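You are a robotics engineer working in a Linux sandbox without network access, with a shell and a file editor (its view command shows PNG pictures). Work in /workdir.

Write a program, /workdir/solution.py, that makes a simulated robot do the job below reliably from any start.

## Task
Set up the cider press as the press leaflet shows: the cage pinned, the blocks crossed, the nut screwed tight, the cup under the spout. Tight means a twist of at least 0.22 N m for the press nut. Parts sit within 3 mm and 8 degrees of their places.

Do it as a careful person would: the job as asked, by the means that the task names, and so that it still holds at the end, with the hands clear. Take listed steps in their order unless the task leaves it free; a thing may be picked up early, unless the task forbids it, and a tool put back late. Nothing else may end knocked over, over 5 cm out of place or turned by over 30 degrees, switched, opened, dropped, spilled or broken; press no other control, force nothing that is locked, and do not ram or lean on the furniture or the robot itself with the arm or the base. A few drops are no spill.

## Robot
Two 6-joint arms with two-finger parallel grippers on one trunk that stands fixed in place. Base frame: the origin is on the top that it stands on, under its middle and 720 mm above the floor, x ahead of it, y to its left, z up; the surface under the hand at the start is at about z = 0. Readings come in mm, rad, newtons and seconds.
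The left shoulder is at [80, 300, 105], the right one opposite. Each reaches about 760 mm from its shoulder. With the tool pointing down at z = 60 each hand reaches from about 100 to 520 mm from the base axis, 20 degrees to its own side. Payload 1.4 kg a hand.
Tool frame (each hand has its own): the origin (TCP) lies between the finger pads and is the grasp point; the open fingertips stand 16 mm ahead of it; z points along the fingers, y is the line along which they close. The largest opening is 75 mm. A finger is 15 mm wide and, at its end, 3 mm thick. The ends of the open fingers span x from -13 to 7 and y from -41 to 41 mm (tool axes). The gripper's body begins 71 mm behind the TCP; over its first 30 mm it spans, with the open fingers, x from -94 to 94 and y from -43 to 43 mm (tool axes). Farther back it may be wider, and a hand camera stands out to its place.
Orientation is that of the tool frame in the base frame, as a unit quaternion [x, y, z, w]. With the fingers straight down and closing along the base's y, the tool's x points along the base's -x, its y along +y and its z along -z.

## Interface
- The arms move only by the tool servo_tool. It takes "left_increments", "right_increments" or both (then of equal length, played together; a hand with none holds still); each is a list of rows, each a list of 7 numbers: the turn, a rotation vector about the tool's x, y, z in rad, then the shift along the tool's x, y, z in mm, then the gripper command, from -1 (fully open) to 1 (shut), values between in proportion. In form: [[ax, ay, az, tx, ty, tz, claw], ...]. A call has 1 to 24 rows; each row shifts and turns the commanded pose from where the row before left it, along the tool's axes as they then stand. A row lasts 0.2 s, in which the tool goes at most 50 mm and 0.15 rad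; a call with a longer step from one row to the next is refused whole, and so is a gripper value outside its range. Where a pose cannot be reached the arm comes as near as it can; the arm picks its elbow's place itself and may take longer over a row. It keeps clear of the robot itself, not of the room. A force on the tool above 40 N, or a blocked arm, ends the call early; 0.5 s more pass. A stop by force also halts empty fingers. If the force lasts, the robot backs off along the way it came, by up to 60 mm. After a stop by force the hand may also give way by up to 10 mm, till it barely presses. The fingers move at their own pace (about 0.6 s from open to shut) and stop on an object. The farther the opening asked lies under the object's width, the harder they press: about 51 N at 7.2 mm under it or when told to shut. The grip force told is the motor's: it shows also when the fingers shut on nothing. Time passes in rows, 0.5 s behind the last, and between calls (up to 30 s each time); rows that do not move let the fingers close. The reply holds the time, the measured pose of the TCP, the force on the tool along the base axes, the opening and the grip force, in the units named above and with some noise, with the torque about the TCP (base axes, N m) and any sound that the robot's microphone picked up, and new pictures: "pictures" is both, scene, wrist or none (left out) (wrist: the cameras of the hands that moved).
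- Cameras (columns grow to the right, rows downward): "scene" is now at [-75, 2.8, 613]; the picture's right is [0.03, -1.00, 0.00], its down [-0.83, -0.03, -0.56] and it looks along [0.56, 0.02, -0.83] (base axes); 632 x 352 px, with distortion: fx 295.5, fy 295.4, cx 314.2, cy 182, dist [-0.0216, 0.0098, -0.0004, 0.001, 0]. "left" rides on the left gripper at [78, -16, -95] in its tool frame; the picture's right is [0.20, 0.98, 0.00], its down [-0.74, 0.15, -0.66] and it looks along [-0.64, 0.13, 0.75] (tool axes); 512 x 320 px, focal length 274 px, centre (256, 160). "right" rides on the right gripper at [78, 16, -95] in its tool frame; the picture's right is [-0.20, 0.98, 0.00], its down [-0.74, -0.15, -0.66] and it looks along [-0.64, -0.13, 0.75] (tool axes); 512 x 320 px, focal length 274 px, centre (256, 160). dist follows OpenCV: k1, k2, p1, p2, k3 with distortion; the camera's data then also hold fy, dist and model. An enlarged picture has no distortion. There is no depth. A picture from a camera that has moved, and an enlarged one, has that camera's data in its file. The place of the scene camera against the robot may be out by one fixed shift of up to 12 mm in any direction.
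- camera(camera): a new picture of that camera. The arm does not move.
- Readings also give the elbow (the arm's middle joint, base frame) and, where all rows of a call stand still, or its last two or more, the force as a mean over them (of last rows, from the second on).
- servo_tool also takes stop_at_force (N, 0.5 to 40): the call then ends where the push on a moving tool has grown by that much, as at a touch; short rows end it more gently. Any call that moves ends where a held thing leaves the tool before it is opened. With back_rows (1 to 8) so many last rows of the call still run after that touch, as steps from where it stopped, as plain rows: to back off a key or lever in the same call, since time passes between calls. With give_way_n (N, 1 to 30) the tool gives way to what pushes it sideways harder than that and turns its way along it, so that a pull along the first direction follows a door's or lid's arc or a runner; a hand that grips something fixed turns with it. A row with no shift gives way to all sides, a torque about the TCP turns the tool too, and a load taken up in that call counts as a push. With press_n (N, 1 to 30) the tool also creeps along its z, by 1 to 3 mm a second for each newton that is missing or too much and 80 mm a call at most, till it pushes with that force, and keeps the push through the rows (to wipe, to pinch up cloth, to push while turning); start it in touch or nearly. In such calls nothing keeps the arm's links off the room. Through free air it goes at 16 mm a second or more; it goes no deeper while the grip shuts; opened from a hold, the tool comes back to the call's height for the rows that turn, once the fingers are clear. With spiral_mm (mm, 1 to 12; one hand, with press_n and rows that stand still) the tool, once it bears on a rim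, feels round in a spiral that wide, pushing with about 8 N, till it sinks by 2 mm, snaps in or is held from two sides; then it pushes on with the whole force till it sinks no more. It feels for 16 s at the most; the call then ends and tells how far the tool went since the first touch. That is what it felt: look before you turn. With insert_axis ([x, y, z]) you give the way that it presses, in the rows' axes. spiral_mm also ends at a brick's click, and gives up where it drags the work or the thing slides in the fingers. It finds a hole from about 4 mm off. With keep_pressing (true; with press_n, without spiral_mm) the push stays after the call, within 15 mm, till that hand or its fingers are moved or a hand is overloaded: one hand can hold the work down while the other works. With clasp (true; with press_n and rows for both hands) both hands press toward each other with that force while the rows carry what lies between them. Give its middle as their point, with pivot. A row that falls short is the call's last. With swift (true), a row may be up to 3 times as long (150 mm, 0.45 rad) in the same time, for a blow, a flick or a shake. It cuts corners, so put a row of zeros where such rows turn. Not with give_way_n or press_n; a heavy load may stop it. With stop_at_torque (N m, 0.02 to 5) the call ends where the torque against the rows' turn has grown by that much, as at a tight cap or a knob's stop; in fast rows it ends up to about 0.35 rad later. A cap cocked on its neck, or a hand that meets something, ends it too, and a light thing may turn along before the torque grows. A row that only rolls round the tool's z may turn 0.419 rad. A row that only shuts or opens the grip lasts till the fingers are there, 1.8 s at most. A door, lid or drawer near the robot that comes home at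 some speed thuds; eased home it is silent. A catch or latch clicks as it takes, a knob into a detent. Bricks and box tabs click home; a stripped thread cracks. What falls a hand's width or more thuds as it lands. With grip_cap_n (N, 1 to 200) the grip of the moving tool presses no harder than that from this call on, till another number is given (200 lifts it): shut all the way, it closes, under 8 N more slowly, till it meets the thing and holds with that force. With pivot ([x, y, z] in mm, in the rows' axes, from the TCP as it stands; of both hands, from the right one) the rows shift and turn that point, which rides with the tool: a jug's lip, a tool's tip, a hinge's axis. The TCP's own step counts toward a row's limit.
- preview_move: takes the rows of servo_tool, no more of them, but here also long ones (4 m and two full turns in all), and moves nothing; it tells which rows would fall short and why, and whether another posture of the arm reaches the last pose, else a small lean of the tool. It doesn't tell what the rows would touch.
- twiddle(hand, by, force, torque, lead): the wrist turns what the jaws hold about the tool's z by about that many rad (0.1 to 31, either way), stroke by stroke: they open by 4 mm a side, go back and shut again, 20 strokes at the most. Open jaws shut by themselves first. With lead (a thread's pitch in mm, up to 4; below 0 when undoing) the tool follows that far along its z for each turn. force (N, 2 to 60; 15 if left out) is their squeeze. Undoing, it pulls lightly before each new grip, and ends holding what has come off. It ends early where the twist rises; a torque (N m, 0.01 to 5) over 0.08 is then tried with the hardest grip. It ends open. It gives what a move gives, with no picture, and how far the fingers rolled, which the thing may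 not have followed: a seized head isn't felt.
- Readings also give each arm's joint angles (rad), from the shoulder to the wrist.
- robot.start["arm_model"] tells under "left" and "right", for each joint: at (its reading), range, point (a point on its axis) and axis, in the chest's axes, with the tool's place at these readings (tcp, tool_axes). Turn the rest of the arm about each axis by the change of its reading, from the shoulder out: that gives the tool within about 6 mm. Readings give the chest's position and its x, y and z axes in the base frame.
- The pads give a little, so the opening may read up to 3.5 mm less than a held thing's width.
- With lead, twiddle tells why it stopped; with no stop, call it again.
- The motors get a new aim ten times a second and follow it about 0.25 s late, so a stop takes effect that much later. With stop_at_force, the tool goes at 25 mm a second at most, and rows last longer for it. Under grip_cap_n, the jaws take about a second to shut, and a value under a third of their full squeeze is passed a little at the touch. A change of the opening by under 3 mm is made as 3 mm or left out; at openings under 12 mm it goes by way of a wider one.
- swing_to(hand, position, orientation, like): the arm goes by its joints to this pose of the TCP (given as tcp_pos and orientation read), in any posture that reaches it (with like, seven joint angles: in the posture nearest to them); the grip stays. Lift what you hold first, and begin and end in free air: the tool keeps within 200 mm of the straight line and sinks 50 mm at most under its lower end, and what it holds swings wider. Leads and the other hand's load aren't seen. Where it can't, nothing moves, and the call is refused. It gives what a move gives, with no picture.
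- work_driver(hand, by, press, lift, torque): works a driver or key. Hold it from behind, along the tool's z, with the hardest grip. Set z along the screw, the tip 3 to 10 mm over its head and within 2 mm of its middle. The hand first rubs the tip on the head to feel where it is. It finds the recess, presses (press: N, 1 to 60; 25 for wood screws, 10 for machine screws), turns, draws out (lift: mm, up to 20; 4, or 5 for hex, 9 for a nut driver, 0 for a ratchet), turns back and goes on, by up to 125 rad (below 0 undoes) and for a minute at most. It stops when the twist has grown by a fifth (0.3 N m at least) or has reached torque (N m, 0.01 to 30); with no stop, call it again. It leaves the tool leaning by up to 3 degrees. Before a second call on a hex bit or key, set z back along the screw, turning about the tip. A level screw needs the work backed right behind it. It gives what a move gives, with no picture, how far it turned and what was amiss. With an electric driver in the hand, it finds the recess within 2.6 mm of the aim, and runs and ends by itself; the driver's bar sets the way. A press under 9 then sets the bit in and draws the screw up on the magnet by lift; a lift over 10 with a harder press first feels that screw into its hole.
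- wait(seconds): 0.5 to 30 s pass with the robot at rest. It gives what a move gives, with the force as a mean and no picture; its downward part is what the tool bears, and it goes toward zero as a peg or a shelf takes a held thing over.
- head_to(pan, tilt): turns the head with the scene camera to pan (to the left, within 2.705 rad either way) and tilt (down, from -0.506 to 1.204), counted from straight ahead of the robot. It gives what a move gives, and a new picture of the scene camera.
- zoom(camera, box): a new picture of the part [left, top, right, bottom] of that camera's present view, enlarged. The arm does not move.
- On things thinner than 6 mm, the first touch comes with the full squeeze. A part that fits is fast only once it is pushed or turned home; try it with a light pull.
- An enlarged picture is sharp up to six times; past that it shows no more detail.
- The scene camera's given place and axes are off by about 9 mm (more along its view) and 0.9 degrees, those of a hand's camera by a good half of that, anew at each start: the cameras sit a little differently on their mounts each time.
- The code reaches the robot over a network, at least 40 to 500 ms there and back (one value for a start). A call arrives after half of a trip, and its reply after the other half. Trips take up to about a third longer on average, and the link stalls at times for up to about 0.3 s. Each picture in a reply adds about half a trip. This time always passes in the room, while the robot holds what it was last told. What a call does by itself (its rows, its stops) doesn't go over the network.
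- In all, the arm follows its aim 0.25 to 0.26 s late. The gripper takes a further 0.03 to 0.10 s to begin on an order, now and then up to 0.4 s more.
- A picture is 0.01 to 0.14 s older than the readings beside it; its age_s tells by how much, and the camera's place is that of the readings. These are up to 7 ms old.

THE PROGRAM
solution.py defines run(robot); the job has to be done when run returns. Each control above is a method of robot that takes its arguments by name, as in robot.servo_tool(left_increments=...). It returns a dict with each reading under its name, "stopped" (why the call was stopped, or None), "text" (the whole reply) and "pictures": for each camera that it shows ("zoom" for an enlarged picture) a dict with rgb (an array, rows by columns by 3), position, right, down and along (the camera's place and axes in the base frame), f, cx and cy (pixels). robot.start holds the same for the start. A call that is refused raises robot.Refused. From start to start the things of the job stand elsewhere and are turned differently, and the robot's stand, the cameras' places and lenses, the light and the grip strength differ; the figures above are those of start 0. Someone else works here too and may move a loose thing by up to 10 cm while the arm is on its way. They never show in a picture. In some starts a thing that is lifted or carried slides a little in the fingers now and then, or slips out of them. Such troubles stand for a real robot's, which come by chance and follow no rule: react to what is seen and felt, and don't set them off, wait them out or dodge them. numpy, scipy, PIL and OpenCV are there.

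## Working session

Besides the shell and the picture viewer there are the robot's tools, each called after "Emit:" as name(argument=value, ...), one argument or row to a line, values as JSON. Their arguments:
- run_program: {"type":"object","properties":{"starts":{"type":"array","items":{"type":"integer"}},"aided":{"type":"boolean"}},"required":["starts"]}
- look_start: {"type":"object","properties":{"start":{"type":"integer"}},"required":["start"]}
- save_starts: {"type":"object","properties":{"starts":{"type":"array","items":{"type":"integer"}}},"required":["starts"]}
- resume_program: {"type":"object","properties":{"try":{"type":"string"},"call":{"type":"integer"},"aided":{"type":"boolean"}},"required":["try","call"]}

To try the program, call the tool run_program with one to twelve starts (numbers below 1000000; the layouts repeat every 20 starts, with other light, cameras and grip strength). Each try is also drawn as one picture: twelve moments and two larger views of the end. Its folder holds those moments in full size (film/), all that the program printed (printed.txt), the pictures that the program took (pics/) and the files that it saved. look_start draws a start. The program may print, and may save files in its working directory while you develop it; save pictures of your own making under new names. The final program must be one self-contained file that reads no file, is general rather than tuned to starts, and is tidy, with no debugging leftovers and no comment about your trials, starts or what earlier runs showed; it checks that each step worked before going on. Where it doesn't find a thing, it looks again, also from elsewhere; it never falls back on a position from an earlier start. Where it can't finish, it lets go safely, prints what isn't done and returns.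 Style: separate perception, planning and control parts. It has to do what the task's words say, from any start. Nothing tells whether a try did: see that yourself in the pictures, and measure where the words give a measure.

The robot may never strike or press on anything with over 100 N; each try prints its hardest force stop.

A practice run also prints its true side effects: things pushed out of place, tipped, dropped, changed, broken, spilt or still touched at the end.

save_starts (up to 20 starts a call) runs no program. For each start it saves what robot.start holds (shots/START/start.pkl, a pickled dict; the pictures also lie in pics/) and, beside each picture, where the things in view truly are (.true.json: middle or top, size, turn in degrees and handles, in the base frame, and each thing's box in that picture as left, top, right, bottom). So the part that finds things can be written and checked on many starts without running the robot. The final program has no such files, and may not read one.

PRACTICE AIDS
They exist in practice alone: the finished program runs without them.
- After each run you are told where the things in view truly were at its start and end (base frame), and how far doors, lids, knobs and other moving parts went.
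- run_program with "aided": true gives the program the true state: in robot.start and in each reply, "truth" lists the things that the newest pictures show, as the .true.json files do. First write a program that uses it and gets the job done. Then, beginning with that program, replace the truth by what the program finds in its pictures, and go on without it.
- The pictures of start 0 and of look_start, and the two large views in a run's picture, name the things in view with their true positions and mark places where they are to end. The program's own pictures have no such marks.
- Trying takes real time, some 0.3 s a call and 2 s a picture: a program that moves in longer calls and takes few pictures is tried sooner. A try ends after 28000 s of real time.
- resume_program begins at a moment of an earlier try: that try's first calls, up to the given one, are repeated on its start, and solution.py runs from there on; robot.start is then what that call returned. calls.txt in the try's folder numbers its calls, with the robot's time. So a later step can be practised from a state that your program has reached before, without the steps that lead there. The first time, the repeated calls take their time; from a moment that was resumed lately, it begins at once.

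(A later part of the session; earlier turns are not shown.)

```bash
cd /workdir; cat src/i_skills.py src/h_control.py
```

```text
# ======================================================================================
# Control: taking, putting and screwing, guided by the pictures
# ======================================================================================

SEATED_TWIST, MOST_TWIST = 0.25, 0.62  # N m; the readings hold up to about 0.2 of the joints' own friction
HUB_SQUEEZE = 46.0  # N; with this the pads slip round the nut's hub at about twice the twist that is asked


class Skills:
    def __init__(self, world, watcher, planner, arms):
        self.world, self.watcher, self.planner, self.arms = world, watcher, planner, arms
        self.origin = []  # the place on the table that the load came from, if it did
        self.source = (np.eye(4), False)  # the tool's pose when it took the load; whether that was a part of the press

    # ---- getting about

    def go(self, hand, q):
        other = next(h for h in SIDE if h != hand)
        for mover, goal in ((other, PARK), (hand, q)):
            if not self.planner.parked(mover) if goal is PARK else abs(self.world.joints(mover) - goal).max() > 0.01:
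                self.arms.travel(mover, self.planner.route(mover, goal, self.arms.load[mover]))

    def go_to(self, hand, T):
        q = inverse(hand, T)
        if joint_room(q) < 0:
            raise Trouble("a pose is out of reach")
        self.go(hand, q)

    def park(self):
        self.go("left", PARK)

    def unfold(self):
        """From the start, both arms go up and back, out of the head's view."""
        world, arms = self.world, self.arms
        for hand in SIDE:
            arms.follow(hand, [(shifted(world.read[hand], 70 * UP) @ pose(R=ry(-0.45)), FAST)])
            arms.travel(hand, [(world.joints(hand) + (PARK - world.joints(hand)) * n / 12, 1.0) for n in range(1, 13)])

    def withdraw(self, hand):
        """Takes a hand up from whatever it is at. A load that has hardly left its place stays there."""
        world, arms, thing = self.world, self.arms, self.arms.load[hand]
        if not self.planner.parked(hand):
            arms.relax(hand)
            if thing and arms.miss(hand, self.source[0], 1) < 9:
                arms.glide(hand, self.source[:1], SLOW)
                arms.release(hand, arms.width[hand] + RELEASE_ROOM)
                thing.fitted = self.source[1]
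            elif not thing and arms.claw[hand] == 1 and world.gap[hand] > 3:
                arms.move_fingers(hand, world.gap[hand] + 10)
            arms.travel(hand, [(raised(hand, world.joints(hand), height), 0.2) for height in (20, 40)])

    def back_off(self, hand, near):
        """Takes the fingers out by way of a near pose, to where the hand's camera sees what they have left."""
        hover = self.planner.hover_pose(hand, near, round(self.world.gap[hand]), self.planner.obstacles(hand))
        self.arms.glide(hand, [near, hover], 9)

    def look_from(self, hand, point, distance=330.0):
        """Brings a hand's camera to see a point and gives its picture; None if there is no such view."""
        q = self.planner.view(hand, np.array(point, float), distance)
        if q is not None:
            self.go(hand, q)
            return self.watcher.hand_picture(hand)

    def fail(self, hand, tool, why):
        """Gives up a move. The planner then prefers other poses of the tool, and the arm's place is checked anew."""
        self.planner.shunned.append((hand, tool))
        self.world.distrust(hand)
        raise Trouble(why)

    # ---- taking

    def grasp(self, hand, thing, grip, squeeze):
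        """Brings the open fingers round a thing, looking on the way, and shuts them."""
        world, arms, name = self.world, self.arms, thing.kind.name
        planned = world.pose(thing)

        def check_place():
            if thing.lost or norm((world.pose(thing) - planned)[:3, 3]) > 14:
                raise Trouble(f"the {name} is not where it was")

        if world.doubt(hand, inverse(hand, planned @ grip.tool)) > 4:
            if picture := self.look_from(hand, world.centre(thing), 260):
                self.watcher.observe(picture, [thing], most=8)
                check_place()
        wide = grip.opening(PICK_ROOM)
        arms.set_gap(hand, wide)
        self.go_to(hand, self.planner.hover_pose(hand, near_pose(world.pose(thing), grip), wide, self.planner.obstacles(hand)))
        self.watcher.look(hand, [thing])
        check_place()
        arms.glide(hand, [near_pose(world.pose(thing), grip)])
        shown = self.watcher.sees(hand, thing)
        check_place()
        T = world.pose(thing)
        if not shown:
            self.fail(hand, T @ grip.tool, f"the {name} does not show before the fingers")
        if self.planner.pick_site(thing, [10 * UP]).clearance(hand, grip, T) < -3.5:
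            raise Trouble(f"there is no room for the fingers at the {name}")
        arrived = arms.settle(hand, near_pose(T, grip), 2.0, 25)
        if not arrived or arms.glide(hand, [T @ grip.tool], SLOW, stop_at_force=TOUCH) or not arms.settle(hand, T @ grip.tool, 1.1):
            self.fail(hand, T @ grip.tool, f"the fingers did not get to the {name}")
        if not arms.shut(hand, grip, squeeze):
            self.fail(hand, T @ grip.tool, f"the fingers did not shut well on the {name}")

    def take(self, plan):
        world, arms, hand, thing = self.world, self.arms, plan.hand, plan.thing
        fitted = thing.fitted
        world.turn_frame(thing, plan.spin)
        self.grasp(hand, thing, plan.grip, CUP_SQUEEZE if thing.kind is CUP else FULL_SQUEEZE)
        self.origin, self.source = [] if fitted else [world.pose(thing)], (world.tool(hand), fitted)
        arms.take_load(hand, thing, plan.grip)
        way = [shifted(world.tool(hand), shift) for shift in reversed(plan.way)]
        if arms.glide(hand, way, 8, stop_at_force=30 if fitted else None) or norm((world.tool(hand) - way[-1])[:3, 3]) > 20:
            raise Trouble(f"the {thing.kind.name} does not come free")
        self.watcher.look(hand, [thing])

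    def drag(self, thing, hand, tool, shift):
        """Pulls a thing along the table, with a fingertip in its hole."""
        world, arms, planned = self.world, self.arms, self.world.centre(thing)
        arms.set_gap(hand, 0)
        self.go_to(hand, shifted(tool, 20 * UP))
        if not self.watcher.inspect(hand, thing) or norm(world.centre(thing) - planned) > 14:
            raise Trouble(f"the {thing.kind.name} is not where it was")
        tool = shifted(tool, world.centre(thing) - planned)
        arms.settle(hand, shifted(tool, 20 * UP), 1.0, 25)
        arms.glide(hand, [tool], SLOW)
        arms.settle(hand, tool, 0.8)
        first = world.tool(hand)
        arms.glide(hand, [shifted(first, -7 * UP), shifted(first, shift - 7 * UP)], SLOW, stop_at_force=TOUCH)
        T, gone = world.pose(thing), (world.tool(hand) - first)[:3, 3] * [1, 1, 0]
        world.turn_frame(thing, inv(T) @ (self.planner.slid(thing, gone) if norm(gone) > 35 else shifted(T, gone)))
        world.loosen(thing, 4, 0.15)
        self.back_off(hand, shifted(world.tool(hand), 30 * UP))
        if not self.watcher.inspect(hand, thing):
            raise Trouble(f"the {thing.kind.name} did not follow the finger")

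    # ---- putting

    def carrying(self, site, spin, shift):
        """The tool's pose that has the load at a site but for a shift, by the latest estimate."""
        return shifted(site.goal() @ spin, shift) @ self.arms.grip(site.thing.hand).tool

    def align(self, site, target, within, most):
        """Looks and corrects until the load is at a target, which moves with the estimate. Tells whether it got there."""
        thing, hand = site.thing, site.thing.hand
        for _ in range(3):
            self.watcher.inspect(hand, thing, site.landmarks)
            small = self.arms.miss(hand, target()) < within + 1.2
            if not self.arms.settle(hand, target(), within, most):
                return False
            if small:
                break
        return True

    def descend(self, site, spin, way, surely):
        """Carries the load along a way to a site. Gives the tool's poses at the points that it has reached."""
        hand, trail = site.thing.hand, []
        for n, shift in enumerate(way):
            target = functools.partial(self.carrying, site, spin, shift)
            precise = n > 0 and norm(shift[:2]) < 14 and (n < 2 or shift[2] < 17)
            if n > 0 and self.arms.glide(hand, [target()], SLOW, stop_at_force=TOUCH):
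                break
            if not self.align(site, target, 0.85 if precise else 1.6, 10 if n else 40):
                break
            if surely:
                self.check_load(site, site.goal() @ spin)
            trail.append(self.world.tool(hand))
        return trail

    def land(self, site, spin, exactly):
        """Sets the load on its ground. Pushed along there it would drag that too, so it is put right by small hops.
        Tells whether it is down."""
        world, arms, thing, hand = self.world, self.arms, site.thing, site.thing.hand
        target = functools.partial(self.carrying, site, spin, site.way[-1] * [1, 1, 0] + 0.3 * UP)
        arms.glide(hand, [target()], SLOW, stop_at_force=TOUCH)
        for n in range(3):
            arms.hand_over(hand)
            self.watcher.inspect(hand, thing, site.landmarks)
            if arms.above(hand, target()) > 1.6:
                arms.glide(hand, [shifted(world.tool(hand), -min(arms.above(hand, target()), 6) * UP)], SLOW, bear=False)
            if arms.above(hand, target()) > 3.2 or arms.miss(hand, target(), 0) > 7:
                return False
            if not exactly or arms.miss(hand, target(), 0) < 1.1 + 0.25 * n:
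                break
            level = shifted(target(), arms.above(hand, target()) * UP)
            arms.glide(hand, [shifted(world.tool(hand), 5 * UP), shifted(level, 5 * UP), level], CREEP)
        return True

    def lower(self, site, surely=True):
        """Brings the load down at a site. Where it meets something it backs out and tries again, aiming away from the side
        that it had strayed to. If it need not go surely to its place, it stays where it meets the ground."""
        world, arms, thing, hand = self.world, self.arms, site.thing, site.thing.hand
        index = site.best(hand, arms.grip(hand), -3.5)[1]
        if index is None:
            raise Trouble(f"the {thing.kind.name} cannot be put down as it is held")
        spin, way = site.spins[index], np.array(site.way)
        if arms.miss(hand, self.carrying(site, spin, way[0])) > 12:
            self.go_to(hand, self.carrying(site, spin, way[0]))
        for _ in range(3):
            world.loosen(thing, 1.0, 0.03)
            trail = self.descend(site, spin, way, surely)
            n = min(len(trail), len(way) - 1)
            if len(trail) == len(way) and (self.land(site, spin, surely and thing.kind not in GUIDED) or not surely):
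                return
            strayed = arms.offsets(hand, self.carrying(site, spin, site.way[n])).mean(0)[:2]
            if n > 0 and norm(strayed) < 4:
                way[n - 1:n + 1, :2] -= 0.6 * strayed.clip(-2, 2)
            world.jolt(0.5, 0.005)
            arms.relax(hand)
            arms.glide(hand, trail[::-1], 8)
        self.fail(hand, self.carrying(site, spin, 0 * UP), f"the {thing.kind.name} does not go into its place")

    def check_load(self, site, T):
        thing, hand = site.thing, site.thing.hand
        for mark in site.landmarks:
            if mark.lost or (mark.kind is PRESS and mark.misses > 1):
                raise Trouble(f"the {mark.kind.name} is not where it was")
        if thing.misses > 3 or site.clearance(hand, self.arms.grip(hand), T) < -4.5:
            raise Trouble(f"the {thing.kind.name} has slid in the fingers")

    def let_go(self, site):
        world, arms, thing, hand = self.world, self.arms, site.thing, site.thing.hand
        grip, T = arms.grip(hand), world.pose(thing)
        arms.release(hand, site.opening(hand, grip, T))
        thing.fitted = bool(site.landmarks) and thing.kind is not CUP
        self.back_off(hand, near_pose(T, grip))
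        for neighbour in site.landmarks[1:]:
            world.loosen(neighbour, 0.6)
        return self.watcher.inspect(hand, thing, site.landmarks)

    def put(self, site, surely=True):
        """Puts the load down at a site. Tells whether it shows there afterwards."""
        self.lower(site, surely)
        return self.let_go(site)

    def set_down(self, thing):
        """Puts the load back where it came from, or else on a free spot."""
        site = self.planner.aside(thing, self.arms.grip(thing.hand), self.origin)
        self.origin = []
        if not site:
            raise Trouble(f"there is no spot for the {thing.kind.name}")
        self.put(site, surely=False)

    # ---- screwing

    def note_turn(self, nut, angle, doubt):
        """Takes in that the nut has been turned clockwise."""
        nut.turns += angle / (2 * np.pi)
        self.world.turn_frame(nut, pose([0, 0, -PITCH * angle / (2 * np.pi)], rz(-angle)))
        self.world.loosen(nut, 0.2 + 0.06 * angle, [0.005, 0.005, doubt])
        self.world.jolt(0.4, 0.01)

    def stir(self, nut, angle, landmarks):
        """Runs the loose nut down its thread: one fingertip goes round and pushes a wing."""
        world, arms, (hand, R) = self.world, self.arms, self.planner.stir(nut)
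        arms.set_gap(hand, 0)
        self.go_to(hand, shifted(stirring(world.pose(nut), R, heading(world.pose(nut)) + np.pi / 2), 28 * UP))
        self.find_nut(hand, nut, landmarks)
        T = world.pose(nut)
        circle = [shifted(stirring(T, R, heading(T) + np.pi / 2 - a), -UP * PITCH * a / (2 * np.pi))
                  for a in np.linspace(0, angle + 1.3, round(6 * angle) + 8)]
        arms.settle(hand, shifted(circle[0], 28 * UP), 1.5, 90)
        if arms.glide(hand, circle[:1], SLOW, stop_at_force=TOUCH) or not arms.settle(hand, circle[0], 1.5):
            raise Trouble("the fingertip did not get between the nut's wings")
        self.note_turn(nut, angle, 0.3)
        if arms.glide(hand, circle[1:] + circle[-2:-5:-1], 9):
            raise Trouble("the fingertip was stopped on its way round")
        self.back_off(hand, shifted(circle[-4], 26 * UP))
        self.find_nut(hand, nut, landmarks)

    def stroke(self, nut, landmarks):
        """Turns the nut by its hub as far as the arm goes. Where the twist rises it goes on slowly, until the nut stays
        behind while the pads slip round it. Tells whether it is tight."""
        world, arms, (hand, grip, spin, angle) = self.world, self.arms, self.planner.stroke(nut)
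        world.turn_frame(nut, spin)
        self.grasp(hand, nut, grip, HUB_SQUEEZE)
        first, twists = world.tool(hand), [0.0]

        def turned():
            return -wrap(heading(world.tool(hand) @ inv(first)) + angle / 2) + angle / 2

        def turn(by, pace, **options):
            axis, T = pose(world.pose(nut)[:3, 3]), world.tool(hand)
            arc = [axis @ pose([0, 0, -PITCH * a / (2 * np.pi)], rz(-a)) @ inv(axis) @ T for a in np.linspace(0, by, round(8 * by) + 2)]
            return arms.glide(hand, arc[1:], pace, **options)

        if turn(angle, TURNING, stop_at_torque=SEATED_TWIST) or arms.twist(hand) > SEATED_TWIST:
            while len(twists) < 15 and twists[-1] < MOST_TWIST and turned() < angle + 0.05:
                turn(0.03, SLOW)
                twists.append(arms.twist(hand))
        self.note_turn(nut, turned(), 0.05)
        unslipped = heading(world.pose(nut))
        arms.move_fingers(hand, grip.opening(PICK_ROOM))
        self.back_off(hand, shifted(world.tool(hand), 28 * UP))
        shown = self.find_nut(hand, nut, landmarks)
        slip = wrap(2 * (heading(world.pose(nut)) - unslipped)) / 2
        return max(twists) > MOST_TWIST or (shown and max(twists) > 0.3 and 0.16 < slip < 0.7)

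    def find_nut(self, hand, nut, landmarks):
        """Looks how the nut stands after it has been turned. Tells whether it shows."""
        pictures = [self.watcher.hand_picture(hand), self.watcher.scene_picture(self.world.centre(nut), 65)]
        self.watcher.find_turn(nut, pictures)
        return any([nut in self.watcher.observe(picture, [*landmarks, nut]) for picture in pictures])


# ======================================================================================
# Control: moving the arms and the fingers
# ======================================================================================

FAST, CARRY, TURNING, STEADY, SLOW, CREEP = 44.0, 32.0, 26.0, 12.0, 5.0, 1.8  # mm a row; 330 mm count as one rad
MOST_ROWS = 24
TOUCH, CUP_SQUEEZE, FULL_SQUEEZE = 18.0, 18.0, 200.0  # N
MOST_STRAIN = 13.0  # mm; friction alone holds the tool back by less
PAD_CORNERS = PAD + np.array([[20, 0, 0], [-20, 0, 0], [0, 25, 0], [0, -25, 0]])


def row_time(A, B, pace):
    twist = twist_between(A, B)
    return max(norm(twist[:3]), 330 * norm(twist[3:])) / pace


def paced(start, legs):
    """Poses a row apart, through legs (pose, pace), starting and ending gently. Also gives the legs left over."""
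    poses, times = [start], [0.0]
    while legs and times[-1] < MOST_ROWS - 6:
        T, pace = legs[0]
        time, left = row_time(poses[-1], T, pace), MOST_ROWS - 4 - times[-1]
        poses.append(T if time <= left else moved(poses[-1], twist_between(poses[-1], T) * left / time))
        times.append(times[-1] + min(time, left) + 1e-9)
        legs = legs[1:] if time <= left else legs
    ramp = min(2.5, times[-1] / 2)
    middles = np.arange(math.ceil(times[-1] + ramp + 0.2)) + 0.5
    speeds = np.minimum(np.minimum(middles, middles[::-1]), max(ramp, 0.5))
    at = np.interp(np.cumsum(speeds) / speeds.sum() * times[-1], times, np.arange(len(times))).clip(max=len(times) - 1 - 1e-9)
    return [moved(poses[int(a)], twist_between(poses[int(a)], poses[int(a) + 1]) * (a % 1)) for a in at], legs


class Arms:
    def __init__(self, robot, world):
        self.robot, self.world, self.readings = robot, world, robot.start
        self.claw = {hand: -1.0 for hand in SIDE}
        self.load = {hand: None for hand in SIDE}
        self.width = {hand: 0.0 for hand in SIDE}
        self.borne = {hand: (0.0, PAD) for hand in SIDE}  # the weight that the command allows for, and where it hangs
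        self.aim = dict(world.read)  # where the tool would be if nothing had held it back since it went through free air

    def play(self, hand, poses, bear=True, **options):
        """Sends the arm from the first pose through the others, one a row. Tells whether it was stopped."""
        thing, first = self.load[hand], braced(hand, poses[0], *self.borne[hand])
        middle = apply(self.world.filter.value[thing], thing.shape.centre) if thing else PAD
        self.borne[hand] = (thing.kind.weight if thing and bear else 0.0, middle)
        self.aim[hand] = self.aim[hand] @ inv(poses[0]) @ poses[-1]
        poses = [first] + [braced(hand, T, *self.borne[hand]) for T in poses[1:]]
        twists = [twist_between(A, B) for A, B in zip(poses, poses[1:])]
        rows = [[*map(float, twist[3:]), *map(float, twist[:3]), self.claw[hand]] for twist in twists]
        try:
            self.readings = self.robot.servo_tool(**{hand + "_increments": rows}, **options)
        except self.robot.Refused as refusal:
            raise Trouble(f"a move was refused ({refusal})")
        self.world.take(self.readings)
        width, stopped = self.width[hand], self.readings["stopped"] or ""
        if stopped:
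            self.aim[hand] = self.world.read[hand]
        if thing and ("left the tool" in stopped or self.world.gap[hand] < max(width - 7, width / 2)):
            self.unload(hand)
            thing.fallen = True
            raise Trouble(f"the {thing.kind.name} slipped out of the fingers")
        return bool(stopped)

    def follow(self, hand, legs, **options):
        """Moves the tool through legs (pose as the arm reads it, pace). Tells whether it was stopped."""
        poses = [self.world.read[hand]]
        while legs:
            start = poses[-1]
            poses, legs = paced(start, legs)
            if self.play(hand, [start] + poses, **options):
                return True
        return False

    def travel(self, hand, route):
        top, world = CARRY if self.load[hand] else FAST, self.world
        legs = [(forward(hand, world.joints_to_read(hand, q).clip(JOINT_LOW + 0.04, JOINT_HIGH - 0.04)),
                 np.clip(top * room, STEADY, top)) for q, room in route]
        stopped = self.follow(hand, legs)
        self.aim[hand] = world.read[hand]
        if stopped or (legs and norm((world.read[hand] - legs[-1][0])[:3, 3]) > 30):
            raise Trouble("the arm was stopped on its way")

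    def strain(self, hand):
        """How far the tool is held back, sideways or downward."""
        return norm(np.minimum((self.aim[hand] - self.world.read[hand])[:3, 3], [np.inf, np.inf, 0]))

    def relax(self, hand):
        """Takes back what the arm presses against something."""
        if self.strain(hand) > MOST_STRAIN / 2:
            self.play(hand, [self.aim[hand]] + paced(self.aim[hand], [(self.world.read[hand], STEADY)])[0])
            self.aim[hand] = self.world.read[hand]

    def glide(self, hand, poses, pace=STEADY, **options):
        """Moves the tool straight through true poses. Tells whether it was stopped."""
        return self.follow(hand, [(self.world.pose_to_read(hand, T), pace) for T in poses], **options)

    def offsets(self, hand, T):
        """How the corners of the load, or else of the pads, are shifted from where this tool pose has them."""
        thing = self.load[hand]
        points = apply(self.world.filter.value[thing], thing.shape.hull) if thing else PAD_CORNERS
        return apply(self.world.tool(hand), points) - apply(T, points)

    def miss(self, hand, T, height=0.5):
        """The usual size of those shifts; height counts by the given share."""
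        return math.sqrt(((self.offsets(hand, T) * [1, 1, height]) ** 2).sum(1).mean())

    def above(self, hand, T):
        return self.offsets(hand, T)[:, 2].mean()

    def settle(self, hand, T, within, most=9.0):
        """The joints are soft, so what is left of a move is made up for; in all by `most`, in case something is in
        the way. Tells whether the tool has about got there."""
        for n in range(4):
            tool = self.world.tool(hand)
            better = moved(tool, twist_between(tool, T) * (0.75 if n else 1.0))
            most -= math.sqrt((self.offsets(hand, better).clip([-np.inf, -np.inf, 0]) ** 2).sum(1).mean())
            if self.miss(hand, T) <= within + 0.15 * n or most < 0 or self.strain(hand) > MOST_STRAIN:
                break
            self.glide(hand, [better], SLOW)
        return self.miss(hand, T) < within + 2

    def twist(self, hand):
        """The twist that the hand reads against turning clockwise, about the upright through its pads."""
        lever = self.world.read[hand][:3, :3] @ PAD / 1000
        return (self.readings[hand + "_wrist_torque"] - np.cross(lever, self.readings[hand + "_ft_force"]))[2]

    def set_gap(self, hand, gap):
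        self.claw[hand] = float(np.clip(1 - gap / 37.5, -1, 1))

    def move_fingers(self, hand, gap, **options):
        self.set_gap(hand, gap)
        self.play(hand, [self.world.read[hand]] * 2, **options)

    def shut(self, hand, grip, squeeze):
        """Shuts the fingers. Tells whether they stop as far apart as the grip has it."""
        self.move_fingers(hand, 0, grip_cap_n=squeeze)
        return -5 < self.world.gap[hand] - grip.width < 3.5

    def take_load(self, hand, thing, grip):
        self.world.attach(thing, hand, grip.tool)
        self.load[hand], self.width[hand] = thing, grip.width

    def grip(self, hand):
        """How the hand holds its load now."""
        return Grip(inv(self.world.filter.value[self.load[hand]]), self.width[hand])

    def unload(self, hand):
        self.world.detach(self.load[hand])
        self.load[hand] = None

    def hand_over(self, hand):
        """Lets the ground take over the load's weight."""
        if self.borne[hand][0]:
            self.play(hand, [self.world.read[hand]] * 3, bear=False)

    def release(self, hand, gap):
        self.hand_over(hand)
        self.unload(hand)
        self.move_fingers(hand, gap)
```

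```bash
cd /workdir; cat src/g_plan.py
```

```text
# ======================================================================================
# Planning: grips, places and routes
# ======================================================================================

PARK = np.array([0.0, -0.55, 1.65, 0.65, np.pi / 2, 0.0])
PICK_ROOM, RELEASE_ROOM = 16, 6  # how much wider than the thing the fingers open
USUAL_ROOM, SCANT_ROOM = -1.0, -3.0  # the least free room, less the solids' slack
USUAL_LEAN, RIGHTING_LEAN, ANY_LEAN = 48, 66, 114  # of a grip, in degrees; the last two serve for what has fallen over
HUB, STIR_RADIUS, FINGERTIP = 31, 32.0, np.array([1.3, 0.0, TIP])


class Trouble(Exception):
    """A step did not go as planned."""


def room_solids():
    """The table top and the shelves beside it."""
    s = Shape()
    s.brick((-300, 900), (-900, 900), (-200, 0), slack=-2.5)
    s.brick((-300, 900), (-900, -650), (0, 900))
    return Solids.joined([s.finish().solids, STAND])


ROOM = room_solids()


def turns(count):
    return [pose(R=rz(2 * np.pi * n / count)) for n in range(count)]


def spins(kind):
    """The turns after which a thing is the same for the hand."""
    return turns(kind.folds or 24)


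def upright(T):
    return tilt(T) < 0.8


class Grip:
    """A way to hold a thing: the tool's pose in the thing's frame, and the width between the pads."""

    def __init__(self, tool, width, cost=0.0):
        self.tool, self.width, self.cost = tool, width, cost

    def opening(self, room):
        return min(round(self.width + room), 75)


def holds(kind):
    """Where the pads may take a thing: (point, heading of the fingers' flat side, width, cost)."""
    if kind in HALVES:
        return [((70.26 * math.cos(a), 70.26 * math.sin(a), 85 - depth), a + side, 10, 0.7 * (a - np.pi / 2) ** 2 + 3 / depth)
                for a in np.radians(np.arange(10, 180, 20)) for side in (np.pi / 2, -np.pi / 2) for depth in (8, 11)]
    if kind is LID:
        return [((0, KNOB_Y, 21.5), heading(T), 15, 0) for T in turns(24)]
    if kind is BLOCK:
        return [((x, 0, z), 0, 22, (x / 45) ** 2 + z / 30) for x in range(-36, 37, 6) for z in (13, 16.5)]
    if kind is PLATE:
        return [((x, 0, 6.5), 0, 48, (x / 30) ** 2) for x in (0, 10, -10, 20, -20, 30, -30, 38, -38)]
    if kind is NUT:
        return ([((0, 0, 15), yaw, HUB, yaw ** 2) for yaw in (0, 0.25, -0.25, 0.5)]
                + [((x, 0, 16), 0, 9.6, 1.0) for x in (31, -31)])
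    height, width = {PIN: (62, 17), WASHER: (5.5, 35), CUP: (27, 56)}[kind]
    return [((0, 0, height), 0, width, 0)]


@functools.lru_cache(None)
def grips(kind, most):
    """The grips on a kind of thing that lean by at most so many degrees."""
    found = []
    for ((x, y, z), yaw, width, cost), lean in itertools.product(holds(kind), np.radians(np.arange(-most, most + 1, 6))):
        under_pad = 5.7 * abs(math.sin(lean)) + 4 * math.cos(lean)
        tool = tool_pose([x, y, max(z, under_pad + 1.2)], yaw, lean) @ pose(-PAD)
        if gripper_solids("left", width + 1).at(tool).gap_to(kind.shape.solids, 2) > -1.6:
            found.append(Grip(tool, width, cost + (lean - 0.1) ** 2))
    if kind in HALVES and most == ANY_LEAN:
        found += [Grip(pose([0, 0, 85], ry(np.pi)) @ grip.tool, grip.width, grip.cost + 0.3) for grip in found]
    return found


def swung(q, angle):
    """The posture with the whole arm swung up about the shoulder."""
    return np.maximum(q - [0, angle, 0, 0, 0, 0], np.minimum(JOINT_LOW + 0.6, q))


def raised(hand, q, height):
    """The posture with the pads straight above where they are. Higher up, the tool has to lean outward for that."""
    frames = link_frames(hand, q)
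    pads, across = frames[-1] @ pose(PAD), frames[0][:3, 1]
    for lean, room in ((0, 0.15), (height / 800, 0.1), (height / 400, 0.03)):
        higher = inverse(hand, pose(pads[:3, 3] + height * UP, rot(-across * lean) @ pads[:3, :3]) @ pose(-PAD))
        if joint_room(higher) > min(room, joint_room(q) - 0.02):
            return higher
    return swung(q, height / 350)


def near_pose(T, grip):
    """From here the open hand goes straight to a grip on a thing at this pose."""
    tool, away = T @ grip.tool, 1.2 * UP - np.sign(grip.tool[2, 2]) * T[:3, 2]
    return shifted(tool, 24 * unit(away - (away @ tool[:3, 1]) * tool[:3, 1]))


def posture_cost(q):
    room = joint_room(q)
    if room < 0.01 or abs(q[4] - np.pi / 2) > 1.1:
        return np.inf
    return (12 * max(0.25 - room, 0) ** 2 + 350 * max(0.11 - room, 0) ** 2
            + 0.15 * (q[4] - np.pi / 2) ** 2 + 0.03 * q[5] ** 2 + 0.6 * max(1.1 - q[2], 0) + 4 * max(q[0] - 1.4, 0))


def own_room(hand, q, front):
    """The free room between an arm's links and the solids that ride with its tool."""
    frames = link_frames(hand, q)
    links, front = [link.at(F) for link, F in zip(LINKS[:3], frames)], front.at(frames[-1])
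    return min(front.gap_to(link, 20) + spare for link, spare in zip(links, (1, 10, -2)))


def pointing(hand, point, turn, lean):
    """The tool's pose with the shut fingers' tip at a point, leaning away from the shoulder but for a turn."""
    return tool_pose(point, math.atan2(point[1] - 300 * SIDE[hand], point[0] - 60) + turn, lean) @ pose(-FINGERTIP)


def stirring(nut, R, angle):
    """The tool's pose with the shut fingers' tip on the circle of the nut's wings, just under them."""
    return pose(nut[:3, 3] + rz(angle) @ [STIR_RADIUS, 0, 10] - R @ FINGERTIP, R)


class Site:
    """Where a thing is taken up or put down.

    goal: gives its pose there, by the latest estimate; spins: the turns of that pose that do as well;
    way: the shifts by which it comes or goes, the farthest first; room: how much wider than it the fingers open;
    landmarks: the things that the goal goes by; ahead: solids that will be in the way by the time it is used.
    """

    def __init__(self, planner, thing, goal, way, room, turned=None, landmarks=(), ahead=()):
        self.thing, self.goal, self.way, self.room, self.landmarks = thing, goal, way, room, landmarks
        self.spins, self.planner = turned or spins(thing.kind), planner
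        self.poses = [goal() @ spin for spin in self.spins]
        self.obstacles = {hand: Solids.joined([planner.obstacles(hand, [thing]), *ahead]) for hand in SIDE}
        self.reach, self.best = functools.lru_cache(None)(self.reach), functools.lru_cache(None)(self.best)

    def reach(self, hand, grip):
        """The poses that the arm reaches with this grip, as (cost, index), the cheapest first."""
        found = []
        for index, T in enumerate(self.poses):
            tool, cost = T @ grip.tool, 0.0
            if tool[2, 2] < -0.38:
                for spot in (shifted(tool, self.way[0]), shifted(tool, 24 * UP), tool):
                    cost = max(cost, self.planner.effort(hand, spot)) if cost < np.inf else cost
                found.append((cost + self.planner.reluctance(hand, tool) if cost < np.inf else cost, index))
        return sorted(f for f in found if f[0] < np.inf)

    def bound(self, hand, grip):
        return min(self.reach(hand, grip), default=[np.inf])[0]

    def clearance(self, hand, grip, T):
        tool, near, own = T @ grip.tool, near_pose(T, grip), self.thing.shape.solids.at(T)
        wide, least = grip.opening(self.room), 8.0
        checks = [(tool, wide, 0)] + [(shifted(tool, shift), round(grip.width), 0) for shift in self.way]
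        for spot, gap, wanted in checks + [(near, wide, 2)]:
            q = inverse(hand, spot)
            least = min(least, -9 if q is None else self.planner.clearance(hand, q, gap, self.obstacles[hand], most=14) - wanted)
            if least < -4:
                return least
        if least > 1.5 and self.planner.hover_pose(hand, near, wide, self.obstacles[hand]) is near:
            least = 1.5
        return min(least, *(gripper_solids(hand, wide).at(spot).gap_to(own, 8) + 1.5 for spot in (tool, near)))

    def opening(self, hand, grip, T):
        """How far the fingers can open here to let go."""
        for room in (PICK_ROOM, 11):
            fingers = gripper_solids(hand, grip.opening(room))
            if all(fingers.at(spot).gap_to(self.obstacles[hand], 4) > 2 for spot in (T @ grip.tool, near_pose(T, grip))):
                return grip.opening(room)
        return grip.opening(RELEASE_ROOM)

    def hidden(self, hand, grip, T):
        """The share of the thing that the arm hides from the head on the way here."""
        T = shifted(T, self.way[min(1, len(self.way) - 1)])
        arm = [arm_solids(hand, inverse(hand, T @ grip.tool)), gripper_solids(hand, round(grip.width)).at(T @ grip.tool)]
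        return Solids.joined(arm).hide(apply(T, self.thing.shape.skin[::4]), self.planner.world.head).mean()

    def best(self, hand, grip, least=None):
        """The cost and the index of the pose with which this grip does best here, with at least so much room."""
        best, least = (np.inf, None), least or self.planner.least_room
        for cost, index in self.reach(hand, grip):
            if cost >= best[0]:
                break
            room = self.clearance(hand, grip, self.poses[index])
            cost += 0.06 * max(5 - room, 0) ** 2 if room > least else np.inf
            if cost < best[0] and self.landmarks and self.thing.kind in (PLATE, WASHER, NUT, CUP):
                cost += 2 * max(self.hidden(hand, grip, self.poses[index]) - 0.5, 0)
            best = min(best, (cost, index), key=lambda b: b[0])
        return best


def cheapest(sites, choices, limit=np.inf, count=1):
    """The few (cost, hand, grip) that do best at all these sites."""
    bounds = []
    for hand, grip in choices:
        bound = grip.cost
        for site in sites:
            bound += site.bound(hand, grip) if bound < limit else 0
        bounds.append((bound, hand, grip))
    found = []
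    for bound, hand, grip in sorted(bounds, key=lambda b: b[0]):
        if bound >= (found[-1][0] if len(found) == count else limit):
            break
        cost = grip.cost
        for site in sites:
            cost += site.best(hand, grip)[0] if cost < limit else 0
        if cost < limit:
            found = sorted(found + [(cost, hand, grip)], key=lambda f: f[0])[:count]
    return found


class Transfer:
    """One hand takes a thing from a site; `spot` is where it puts it down to take it anew, if it has to."""

    def __init__(self, cost, hand, grip, pick, spot=None):
        self.cost, self.hand, self.grip, self.thing, self.spot = cost, hand, grip, pick.thing, spot
        self.spin, self.way = pick.spins[pick.best(hand, grip)[1]], pick.way


class Planner:
    REGRIP_COST = 1.6

    def __init__(self, world):
        self.world, self.shunned, self.least_room = world, [], USUAL_ROOM

    def effort(self, hand, tool):
        """The cost of the posture for a tool pose. The joints' ends go by what the arm reads."""
        q = inverse(hand, tool)
        return np.inf if q is None else posture_cost(q - self.world.joint_error(hand, q))

    def reluctance(self, hand, tool):
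        """The extra cost of a tool pose like those at which something has gone wrong."""
        twists = [twist_between(T, tool) for other, T in self.shunned if other == hand and norm((T - tool)[:3, 3]) < 35]
        return sum(2.0 for twist in twists if norm(twist[3:]) < 0.25)

    def parked(self, hand):
        return abs(self.world.joints(hand) - PARK).max() < 0.12

    def obstacles(self, hand, apart=(), parked=True):
        """What an arm has to keep clear of. The other arm counts as parked, or else as it stands."""
        world, other = self.world, next(h for h in SIDE if h != hand)
        parts = [ROOM] + ([arm_solids(other, PARK)] if parked else [world.robot_solids([other])])
        for thing in world.things:
            if thing not in apart and not thing.hand:
                solids = world.solids(thing)
                solids.slack = solids.slack - 2.5 * (thing.kind in BOARDS)
                parts.append(solids)
        return Solids.joined(parts)

    def clearance(self, hand, q, gap, obstacles, load=None, most=30.0):
        """The free room round an arm and its load, which is given in tool axes. The arm keeps clear of its own links by
        its readings, so room toward them goes by those, and counts fivefold."""
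        frames = link_frames(hand, q)
        front = Solids.joined([gripper_solids(hand, gap), load]) if load else gripper_solids(hand, gap)
        links = Solids.joined([link.at(F) for link, F in zip(LINKS[1:], frames[1:])])
        own = own_room(hand, q - self.world.joint_error(hand, q), front)
        return min(front.at(frames[-1]).gap_to(obstacles, most), links.gap_to(obstacles, most), max(own, 5 * own - 24))

    def passable(self, hand, tools, gap, obstacles, least=2.0):
        return all(self.effort(hand, T) < 1.5 and self.clearance(hand, inverse(hand, T), gap, obstacles, most=8) > least
                   for T in tools)

    def hover_pose(self, hand, near, gap, obstacles):
        """A little way back from a near pose, where the hand's camera has a good view; that pose if there is no room."""
        q = inverse(hand, near)
        for T in () if q is None else (near @ pose([0, 0, -42]), forward(hand, raised(hand, q, 38)), near @ pose([0, 0, -20])):
            if joint_room(inverse(hand, T)) > 0.04 and self.clearance(hand, inverse(hand, T), gap, obstacles, most=7) > 6:
                return T
        return near

    # ---- bringing things from place to place

    def lift(self, kind, T):
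        """The shifts by which a thing leaves a place on the table or in a holder, the farthest first."""
        return [55 * T[:3, 2], 36 * T[:3, 2], 15 * T[:3, 2]] if kind is PIN and upright(T) else [30 * UP]

    def pick_site(self, thing, way=None, ahead=()):
        T = self.world.pose(thing)
        return Site(self, thing, lambda: T, self.lift(thing.kind, T) if way is None else way, PICK_ROOM, ahead=ahead)

    def spot_site(self, thing, spot, room=PICK_ROOM, ahead=()):
        return Site(self, thing, lambda: spot, self.lift(thing.kind, spot), room, ahead=ahead)

    def spots(self, thing, lying=False):
        """Free and level places where a thing may be put down, upright or as it lies: a few for each heading.
        An upright pin needs a holder."""
        world, shape = self.world, thing.shape
        others = Solids.joined([STAND] + [world.solids(t) for t in world.things if t is not thing and t.kind not in BOARDS])
        if thing.kind is PIN and not lying:
            holders = [world.pose(board) @ pose([*at, BOARD_TOP]) for board in world.of_kind(CAGE_BOARD) for at in PIN_HOLDERS]
            yield from (T for T in holders if shape.solids.at(T).gap_to(others) > 5)
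            return
        grid = np.array([[x, y, 0.0] for x in range(150, 500, 25) for y in range(-450, 451, 25)])
        stance = pose(R=world.pose(thing)[:3, :3] if lying else None)
        stance = shifted(stance, -apply(stance, shape.centre) * [1, 1, 0] - apply(stance, shape.hull)[:, 2].min() * UP)
< truncated 35 characters >nce, shape.skin)[:, 2] < 5][::3]
        regions = ([290, 40, 0], 3), ([250, -330, 0], 5), (world.centre(thing) * [1, 1, 0], 6)
        for turn in turns(12)[:12 if lying else 12 // (thing.kind.folds or 12)]:
            taken = []
            for middle, count in regions if len(world.of_kind(*BOARDS)) == 2 else regions[:1]:
                for point in grid[np.argsort(np.linalg.norm(grid - middle, axis=1))[:200]]:
                    if len(taken) < count and all(norm(point - other) > 60 for other in taken):
                        T = shifted(turn @ stance, point)
                        if shape.solids.at(shifted(T, 5 * UP)).gap_to(others, 16) > 15:
                            heights = np.array([world.ground(apply(T, foot) + 10 * spin[:3, 0]) for spin in turns(4)])
                            if np.ptp(heights) < 2.5:
                                taken.append(point)
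                                yield shifted(T, heights.mean() * UP)

    def choices(self, thing):
        most = USUAL_LEAN if upright(self.world.pose(thing)) else RIGHTING_LEAN
        return [(hand, grip) for hand in SIDE for grip in grips(thing.kind, most)]

    def taking(self, pick, limit=np.inf):
        """The best way just to take a thing; None if there is none."""
        return next((Transfer(*found, pick) for found in cheapest([pick], self.choices(pick.thing), limit)), None)

    def transfer(self, pick, place, ahead=()):
        """The best way to bring a thing to a site, with a stop on the table if need be; None if there is none.
        If solids are ahead, it always stops, where they will leave it within reach."""
        thing, choices = pick.thing, self.choices(pick.thing)
        best = None if ahead else next((Transfer(*found, pick) for found in cheapest([place, pick], choices)), None)
        if best and (thing.kind is PIN or best.cost < self.REGRIP_COST + 1):
            return best
        firsts, seconds = ([found for hand in SIDE for found in cheapest([site], [c for c in choices if c[0] == hand], count=14)]
                           for site in (pick, place))
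        for spot in self.spots(thing) if firsts and seconds else ():
            limit = (best.cost if best else np.inf) - self.REGRIP_COST
            site = self.spot_site(thing, spot, ahead=ahead)
            for later, _, _ in cheapest([site, place], [f[1:] for f in seconds], limit - min(f[0] for f in firsts)):
                for cost, hand, grip in cheapest([site, pick], [f[1:] for f in firsts], limit - later):
                    best = Transfer(cost + later + self.REGRIP_COST, hand, grip, pick, spot)
        return best

    def turning_round(self, pick, place):
        """For a fallen thing that no transfer suits: how to lay it down elsewhere so that one does; None if there is no way."""
        thing, found = pick.thing, []
        firsts = [found[1:] for hand in SIDE
                  for found in cheapest([pick], [(hand, grip) for grip in grips(thing.kind, ANY_LEAN)], count=20)]
        for site in (self.spot_site(thing, spot) for spot in self.spots(thing, lying=True)) if firsts else ():
            for cost, hand, grip in cheapest([site, pick], firsts):
                found += [(cost + later[0], hand, grip, site) for later in cheapest([site], self.choices(thing))]
        return next((Transfer(cost + 2 * self.REGRIP_COST, hand, grip, pick, site.goal())
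                     for cost, hand, grip, site in sorted(found, key=lambda f: f[0])[:20] if self.transfer(site, place)), None)

    def aside(self, thing, grip, preferred=()):
        """A site where a held thing can be put down; None if there is none."""
        sites = (self.spot_site(thing, spot, RELEASE_ROOM) for spot in itertools.chain(preferred, self.spots(thing)))
        return next((site for site in sites if site.best(thing.hand, grip)[0] < 4), None)

    def slid(self, thing, shift):
        """A thing's pose when it lies level after a shift along the table."""
        T = self.world.pose(thing)
        ground = np.median(self.world.ground(apply(T, thing.shape.skin) + shift))
        return pose([*(self.world.centre(thing) + shift)[:2], ground], rz(heading(T)))

    def slides(self, thing):
        """The shifts along the table that bring a thing within easy reach, the handiest first."""
        world, T, shape = self.world, self.world.pose(thing), thing.shape
        centre, floor = world.centre(thing), np.quantile(world.ground(apply(T, shape.skin)), 0.7)
        others = Solids.joined([STAND] + [world.solids(t) for t in world.things if t is not thing and t.kind not in BOARDS])
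        for shift in sorted((length * turn[:3, 0] for length in (60, 110) for turn in turns(12)),
                            key=lambda shift: norm((centre + shift)[:2] - [400, 20]) + 0.7 * norm(shift)):
            grounds = [world.ground(apply(T, shape.skin) + share * shift) for share in (0.6, 1)]
            path = [shape.solids.at(shifted(T, share * shift + 2 * UP)).gap_to(others) for share in (0.3, 0.6, 1)]
            if np.max(grounds) < floor + 4 and np.ptp(grounds[1]) < 2 and min(path) > 5:
                if cheapest([self.spot_site(thing, self.slid(thing, shift))], self.choices(thing), 2.5):
                    yield shift

    def drag(self, thing):
        """For a thing with a hole that no grip reaches: the hand, its pose with a fingertip in that hole, and the shift
        that brings the thing within reach; None if there is none."""
        hole, shifts = apply(self.world.pose(thing), 2 * thing.shape.centre) - 3 * UP, list(self.slides(thing))
        obstacles = {hand: self.obstacles(hand, [thing]) for hand in SIDE}
        tools = [(hand, pointing(hand, hole, turn, lean)) for lean in (0.4, 0.55, 0.25, 0.7, -0.3, -0.5, -0.65)
                 for turn in (0, 0.3, -0.3, 0.6, -0.6, 0.9, -0.9, 1.2, -1.2) for hand in SIDE]
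        for least in (6, 2, self.least_room):
            fitting = [(hand, T) for hand, T in tools if self.passable(hand, [T, shifted(T, 20 * UP)], 0, obstacles[hand], least)]
            for shift, (hand, T) in itertools.product(shifts, sorted(fitting, key=lambda f: self.reluctance(*f))):
                if self.passable(hand, [shifted(T, s) for s in (shift / 2, shift, shift + 20 * UP)], 0, obstacles[hand], least):
                    return hand, T, shift

    # ---- turning the nut

    def stir(self, nut):
        """The hand and the tool's orientation with which a fingertip can go round the nut."""
        T, found = self.world.pose(nut), []
        for hand, turn, lean in itertools.product(SIDE, (0, 0.3, -0.3, 0.6, -0.6), (0.45, 0.55, 0.7)):
            R = pointing(hand, T[:3, 3], turn, lean)[:3, :3]
            tools = [shifted(stirring(T, R, a), z * UP) for a in np.arange(8) * np.pi / 4 for z in (0, 30)]
            found.append((max(self.effort(hand, tool) for tool in tools) + 3 * lean + 0.3 * turn ** 2, hand, R, tools))
        for _, hand, R, tools in sorted(found, key=lambda f: f[0]):
            if self.passable(hand, tools, 0, self.obstacles(hand, [nut])):
                return hand, R
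        raise Trouble("no finger can go round the nut")

    def stroke(self, nut):
        """How to take the nut by its hub so as to turn it farthest clockwise, and how far that is."""
        pick, step, found = self.pick_site(nut, [24 * UP]), 0.15, []
        for hand, grip in self.choices(nut):
            for cost, index in pick.reach(hand, grip) if grip.width == HUB else ():
                tools = (pick.poses[index] @ pose(R=rz(-step * n)) @ grip.tool for n in range(1, 23))
                easy = itertools.takewhile(lambda T: max(self.effort(hand, shifted(T, z * UP)) for z in (0, 28)) < 0.8, tools)
                found.append((cost + grip.cost + 0.8 * self.parked(hand), hand, grip, index, list(easy)))
        best = (np.inf, None, 0.0)
        for cost, hand, grip, index, tools in sorted(found, key=lambda f: f[0] - 2 * step * len(f[4])):
            if cost - 2 * step * len(tools) < best[0] and pick.clearance(hand, grip, pick.poses[index]) > 1:
                free = list(itertools.takewhile(lambda T: self.passable(
                    hand, [T, shifted(T, 28 * UP)], grip.opening(PICK_ROOM), pick.obstacles[hand]), tools))
                if len(free) > 1 and cost - 2 * step * len(free) < best[0]:
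                    best = (cost - 2 * step * len(free), (hand, grip, pick.spins[index]), step * len(free))
        if best[1] is None:
            raise Trouble("no grip can turn the nut")
        return (*best[1], best[2])

    # ---- moving through free air

    def route(self, hand, goal, load=None):
        """The postures by which an arm gets to a goal posture, each with its share of the wanted room."""
        world = self.world
        start, obstacles = world.joints(hand), self.obstacles(hand, parked=False)
        solids = load and load.shape.solids.at(world.filter.value[load])
        wanted, gap = 16 + 2 * min(world.doubt(hand), 15), round(world.gap[hand])

        @functools.lru_cache(None)
        def room(q):
            return self.clearance(hand, np.array(q), gap, obstacles, solids, wanted)

        least, best = min(room(tuple(start)), room(tuple(goal)), 6) - 2, (np.inf, None)
        vias = [[(height, raised(hand, q, height)) for height in (0, 30, 60, 100, 150, 220)]
                + [(40 + 400 * angle, swung(q, angle)) for angle in (0.2, 0.4, 0.7, 1.2)] for q in (start, goal)]
        for (a, first), (b, second) in sorted(itertools.product(*vias), key=lambda pair: pair[0][0] + pair[1][0]):
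            corners, cost, chain = [start, first, second, goal], 0.06 * (a + b), []
            for A, B in zip(corners, corners[1:]):
                steps = math.ceil(norm((B - A) * [500, 500, 400, 250, 200, 110]) / 18 - 0.01)
                chain += [tuple(A + (B - A) * (n + 1) / steps) for n in range(steps)]
            for q in chain[2::4] + chain[::4] + chain[1::2]:
                if cost < best[0]:
                    cost += 14 * (1 - room(q) / wanted) ** 2 + 60 * (room(q) < least) if room(q) > min(least, 0) else np.inf
            best = min(best, (cost, chain), key=lambda c: c[0])
        if best[1] is None:
            raise Trouble("there is no free route")
        return [(np.array(q), room(q) / wanted) for q in best[1]]

    def view(self, hand, point, distance=330.0):
        """A posture with room to spare from which the hand's camera sees a point; None if there is none."""
        obstacles, mount = self.obstacles(hand), self.world.filter.value[hand, "mount"]
        outward = math.atan2(point[1] - 300 * SIDE[hand], point[0] - 60)
        others = [self.world.solids(t) for t in self.world.things if norm(self.world.centre(t) - point) > 60]
        blockers, found = Solids.joined(others + [STAND]), []
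        for turn, lean, far in itertools.product((0, 0.5, -0.5, 1, -1, 1.6, -1.6), (0.15, 0.4, 0.65, -0.15), (1, 0.8, 1.25)):
            T = tool_pose([0, 0, 0], outward + turn, lean)
            T = shifted(T, point - apply(T @ mount, np.array([0, 0.2, 1]) * distance * far))
            if self.effort(hand, T) < 2 and not blockers.hide(np.array([point]), apply(T, mount[:3, 3]))[0]:
                found.append((self.effort(hand, T) + 0.2 * abs(turn) + lean ** 2 + abs(far - 1), tuple(inverse(hand, T))))
        wanted = 20 + 2 * min(self.world.doubt(hand), 15)
        postures = (np.array(q) for _, q in sorted(found))
        return next((q for q in postures if self.clearance(hand, q, 75, obstacles, most=60) > wanted), None)


# ======================================================================================
# Planning: the leaflet's steps
# ======================================================================================

PIN_FOOT, LID_FOOT, LID_TOP, PLATE_TOP, NUT_SEAT = 84.4, 108.4, 119.55, 175.55, 185.7
THREAD_START, PITCH = 196.0, 1.75
CUP_OUT, BLOCK_OUT = 140.5, 32.0
STACKED = (LID, BLOCK, PLATE, WASHER)
GUIDED = (PIN, PLATE, WASHER, NUT)  # the eyes or the spindle keep these from shifting


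class Step:
    """One part's place in the frame of the press, and the shifts (in the part's frame) by which it gets there."""

    def __init__(self, name, kind, at, yaw, way):
        self.name, self.kind, self.place, self.way = name, kind, pose(at, rz(yaw)), np.array(way, float)
        self.spins = turns(24) if kind is NUT else spins(kind)
        self.tries, self.passed = 0, False

    def lies_on(self, other):
        if other.kind in HALVES:
            return self.kind in (HIGH_HALF, PIN) and self is not other
        return self.kind in STACKED and other.kind in STACKED and self.place[2, 3] > other.place[2, 3]

    def misfit(self, T, goal):
        """How far a part at this pose is from its goal: sideways, upward and in angle."""
        spin = self.nearest_spin(T, goal)
        points = [self.kind.shape.centre] + [(x, 0, 56) for x in (EYE_X, -EYE_X) if self.kind in HALVES]
        shifts = apply(T, points) - apply(goal @ spin, points)
        angle = norm(rotvec((inv(goal @ spin) @ T)[:3, :3])) if len(self.spins) < 3 else tilt(inv(goal) @ T)
        return np.linalg.norm(shifts[:, :2], axis=1).max(), shifts[0, 2], angle

    def nearest_spin(self, T, goal):
        return max(self.spins, key=lambda spin: np.trace(inv(goal @ spin) @ T))


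def leaflet_steps():
    """The halves are aimed a little beyond their places, as they settle toward the arm when it lets go."""
    half_way, pin_way = [(0, 12, 78), (0, 12, 25), (0, 12, 4)], [(0, 0, 64), (0, 0, 43), (0, 0, 20)]
    lid_way, block_way = np.array([(0, 17, 61), (0, 0.2, 34), (0, 0.5, 16), (0, 0.5, 5)]), [(0, 14, 45), (0, 0, 27), (0, 0, 4)]
    return [Step("the low-eyed cage half", LOW_HALF, (0, 0, FLOOR), 0, half_way + [(0.6, 0, 2.5)]),
            Step("the high-eyed cage half", HIGH_HALF, (0, 0, FLOOR), np.pi, half_way + [(-0.6, 0, 2.5)]),
            Step("the far locking pin", PIN, (EYE_X, 0, PIN_FOOT), 0, pin_way),
            Step("the locking pin by the spout", PIN, (-EYE_X, 0, PIN_FOOT), 0, pin_way),
            Step("the far lid", LID, (0, 0, LID_FOOT), -np.pi / 2, lid_way),
            Step("the near lid", LID, (0, 0, LID_FOOT), np.pi / 2, lid_way + (0, 0.6, 0)),
            Step("the left lower block", BLOCK, (0, BLOCK_OUT, LID_TOP), 0, block_way),
            Step("the right lower block", BLOCK, (0, -BLOCK_OUT, LID_TOP), np.pi, block_way),
            Step("the far upper block", BLOCK, (BLOCK_OUT, 0, LID_TOP + 22), -np.pi / 2, block_way),
            Step("the near upper block", BLOCK, (-BLOCK_OUT, 0, LID_TOP + 22), np.pi / 2, block_way),
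            Step("the thrust plate", PLATE, (0, 0, LID_TOP + 44), 0, [(0, 0, 64), (0, 0, 49), (0, 0, 28), (0, 0, 5)]),
            Step("the washer", WASHER, (0, 0, PLATE_TOP), 0, [(0, 0, 52), (0, 0, 37), (0, 0, 18), (0, 0, 4)]),
            Step("the press nut", NUT, (0, 0, THREAD_START + 0.7), 0, [(0, 0, 30), (0, 0, 15.5), (0, 0, 6)]),
            Step("the cup", CUP, (-CUP_OUT, 0, 0), 0, [(-28, 0, 70), (-28, 0, 3), (0, 0, 3)])]
```

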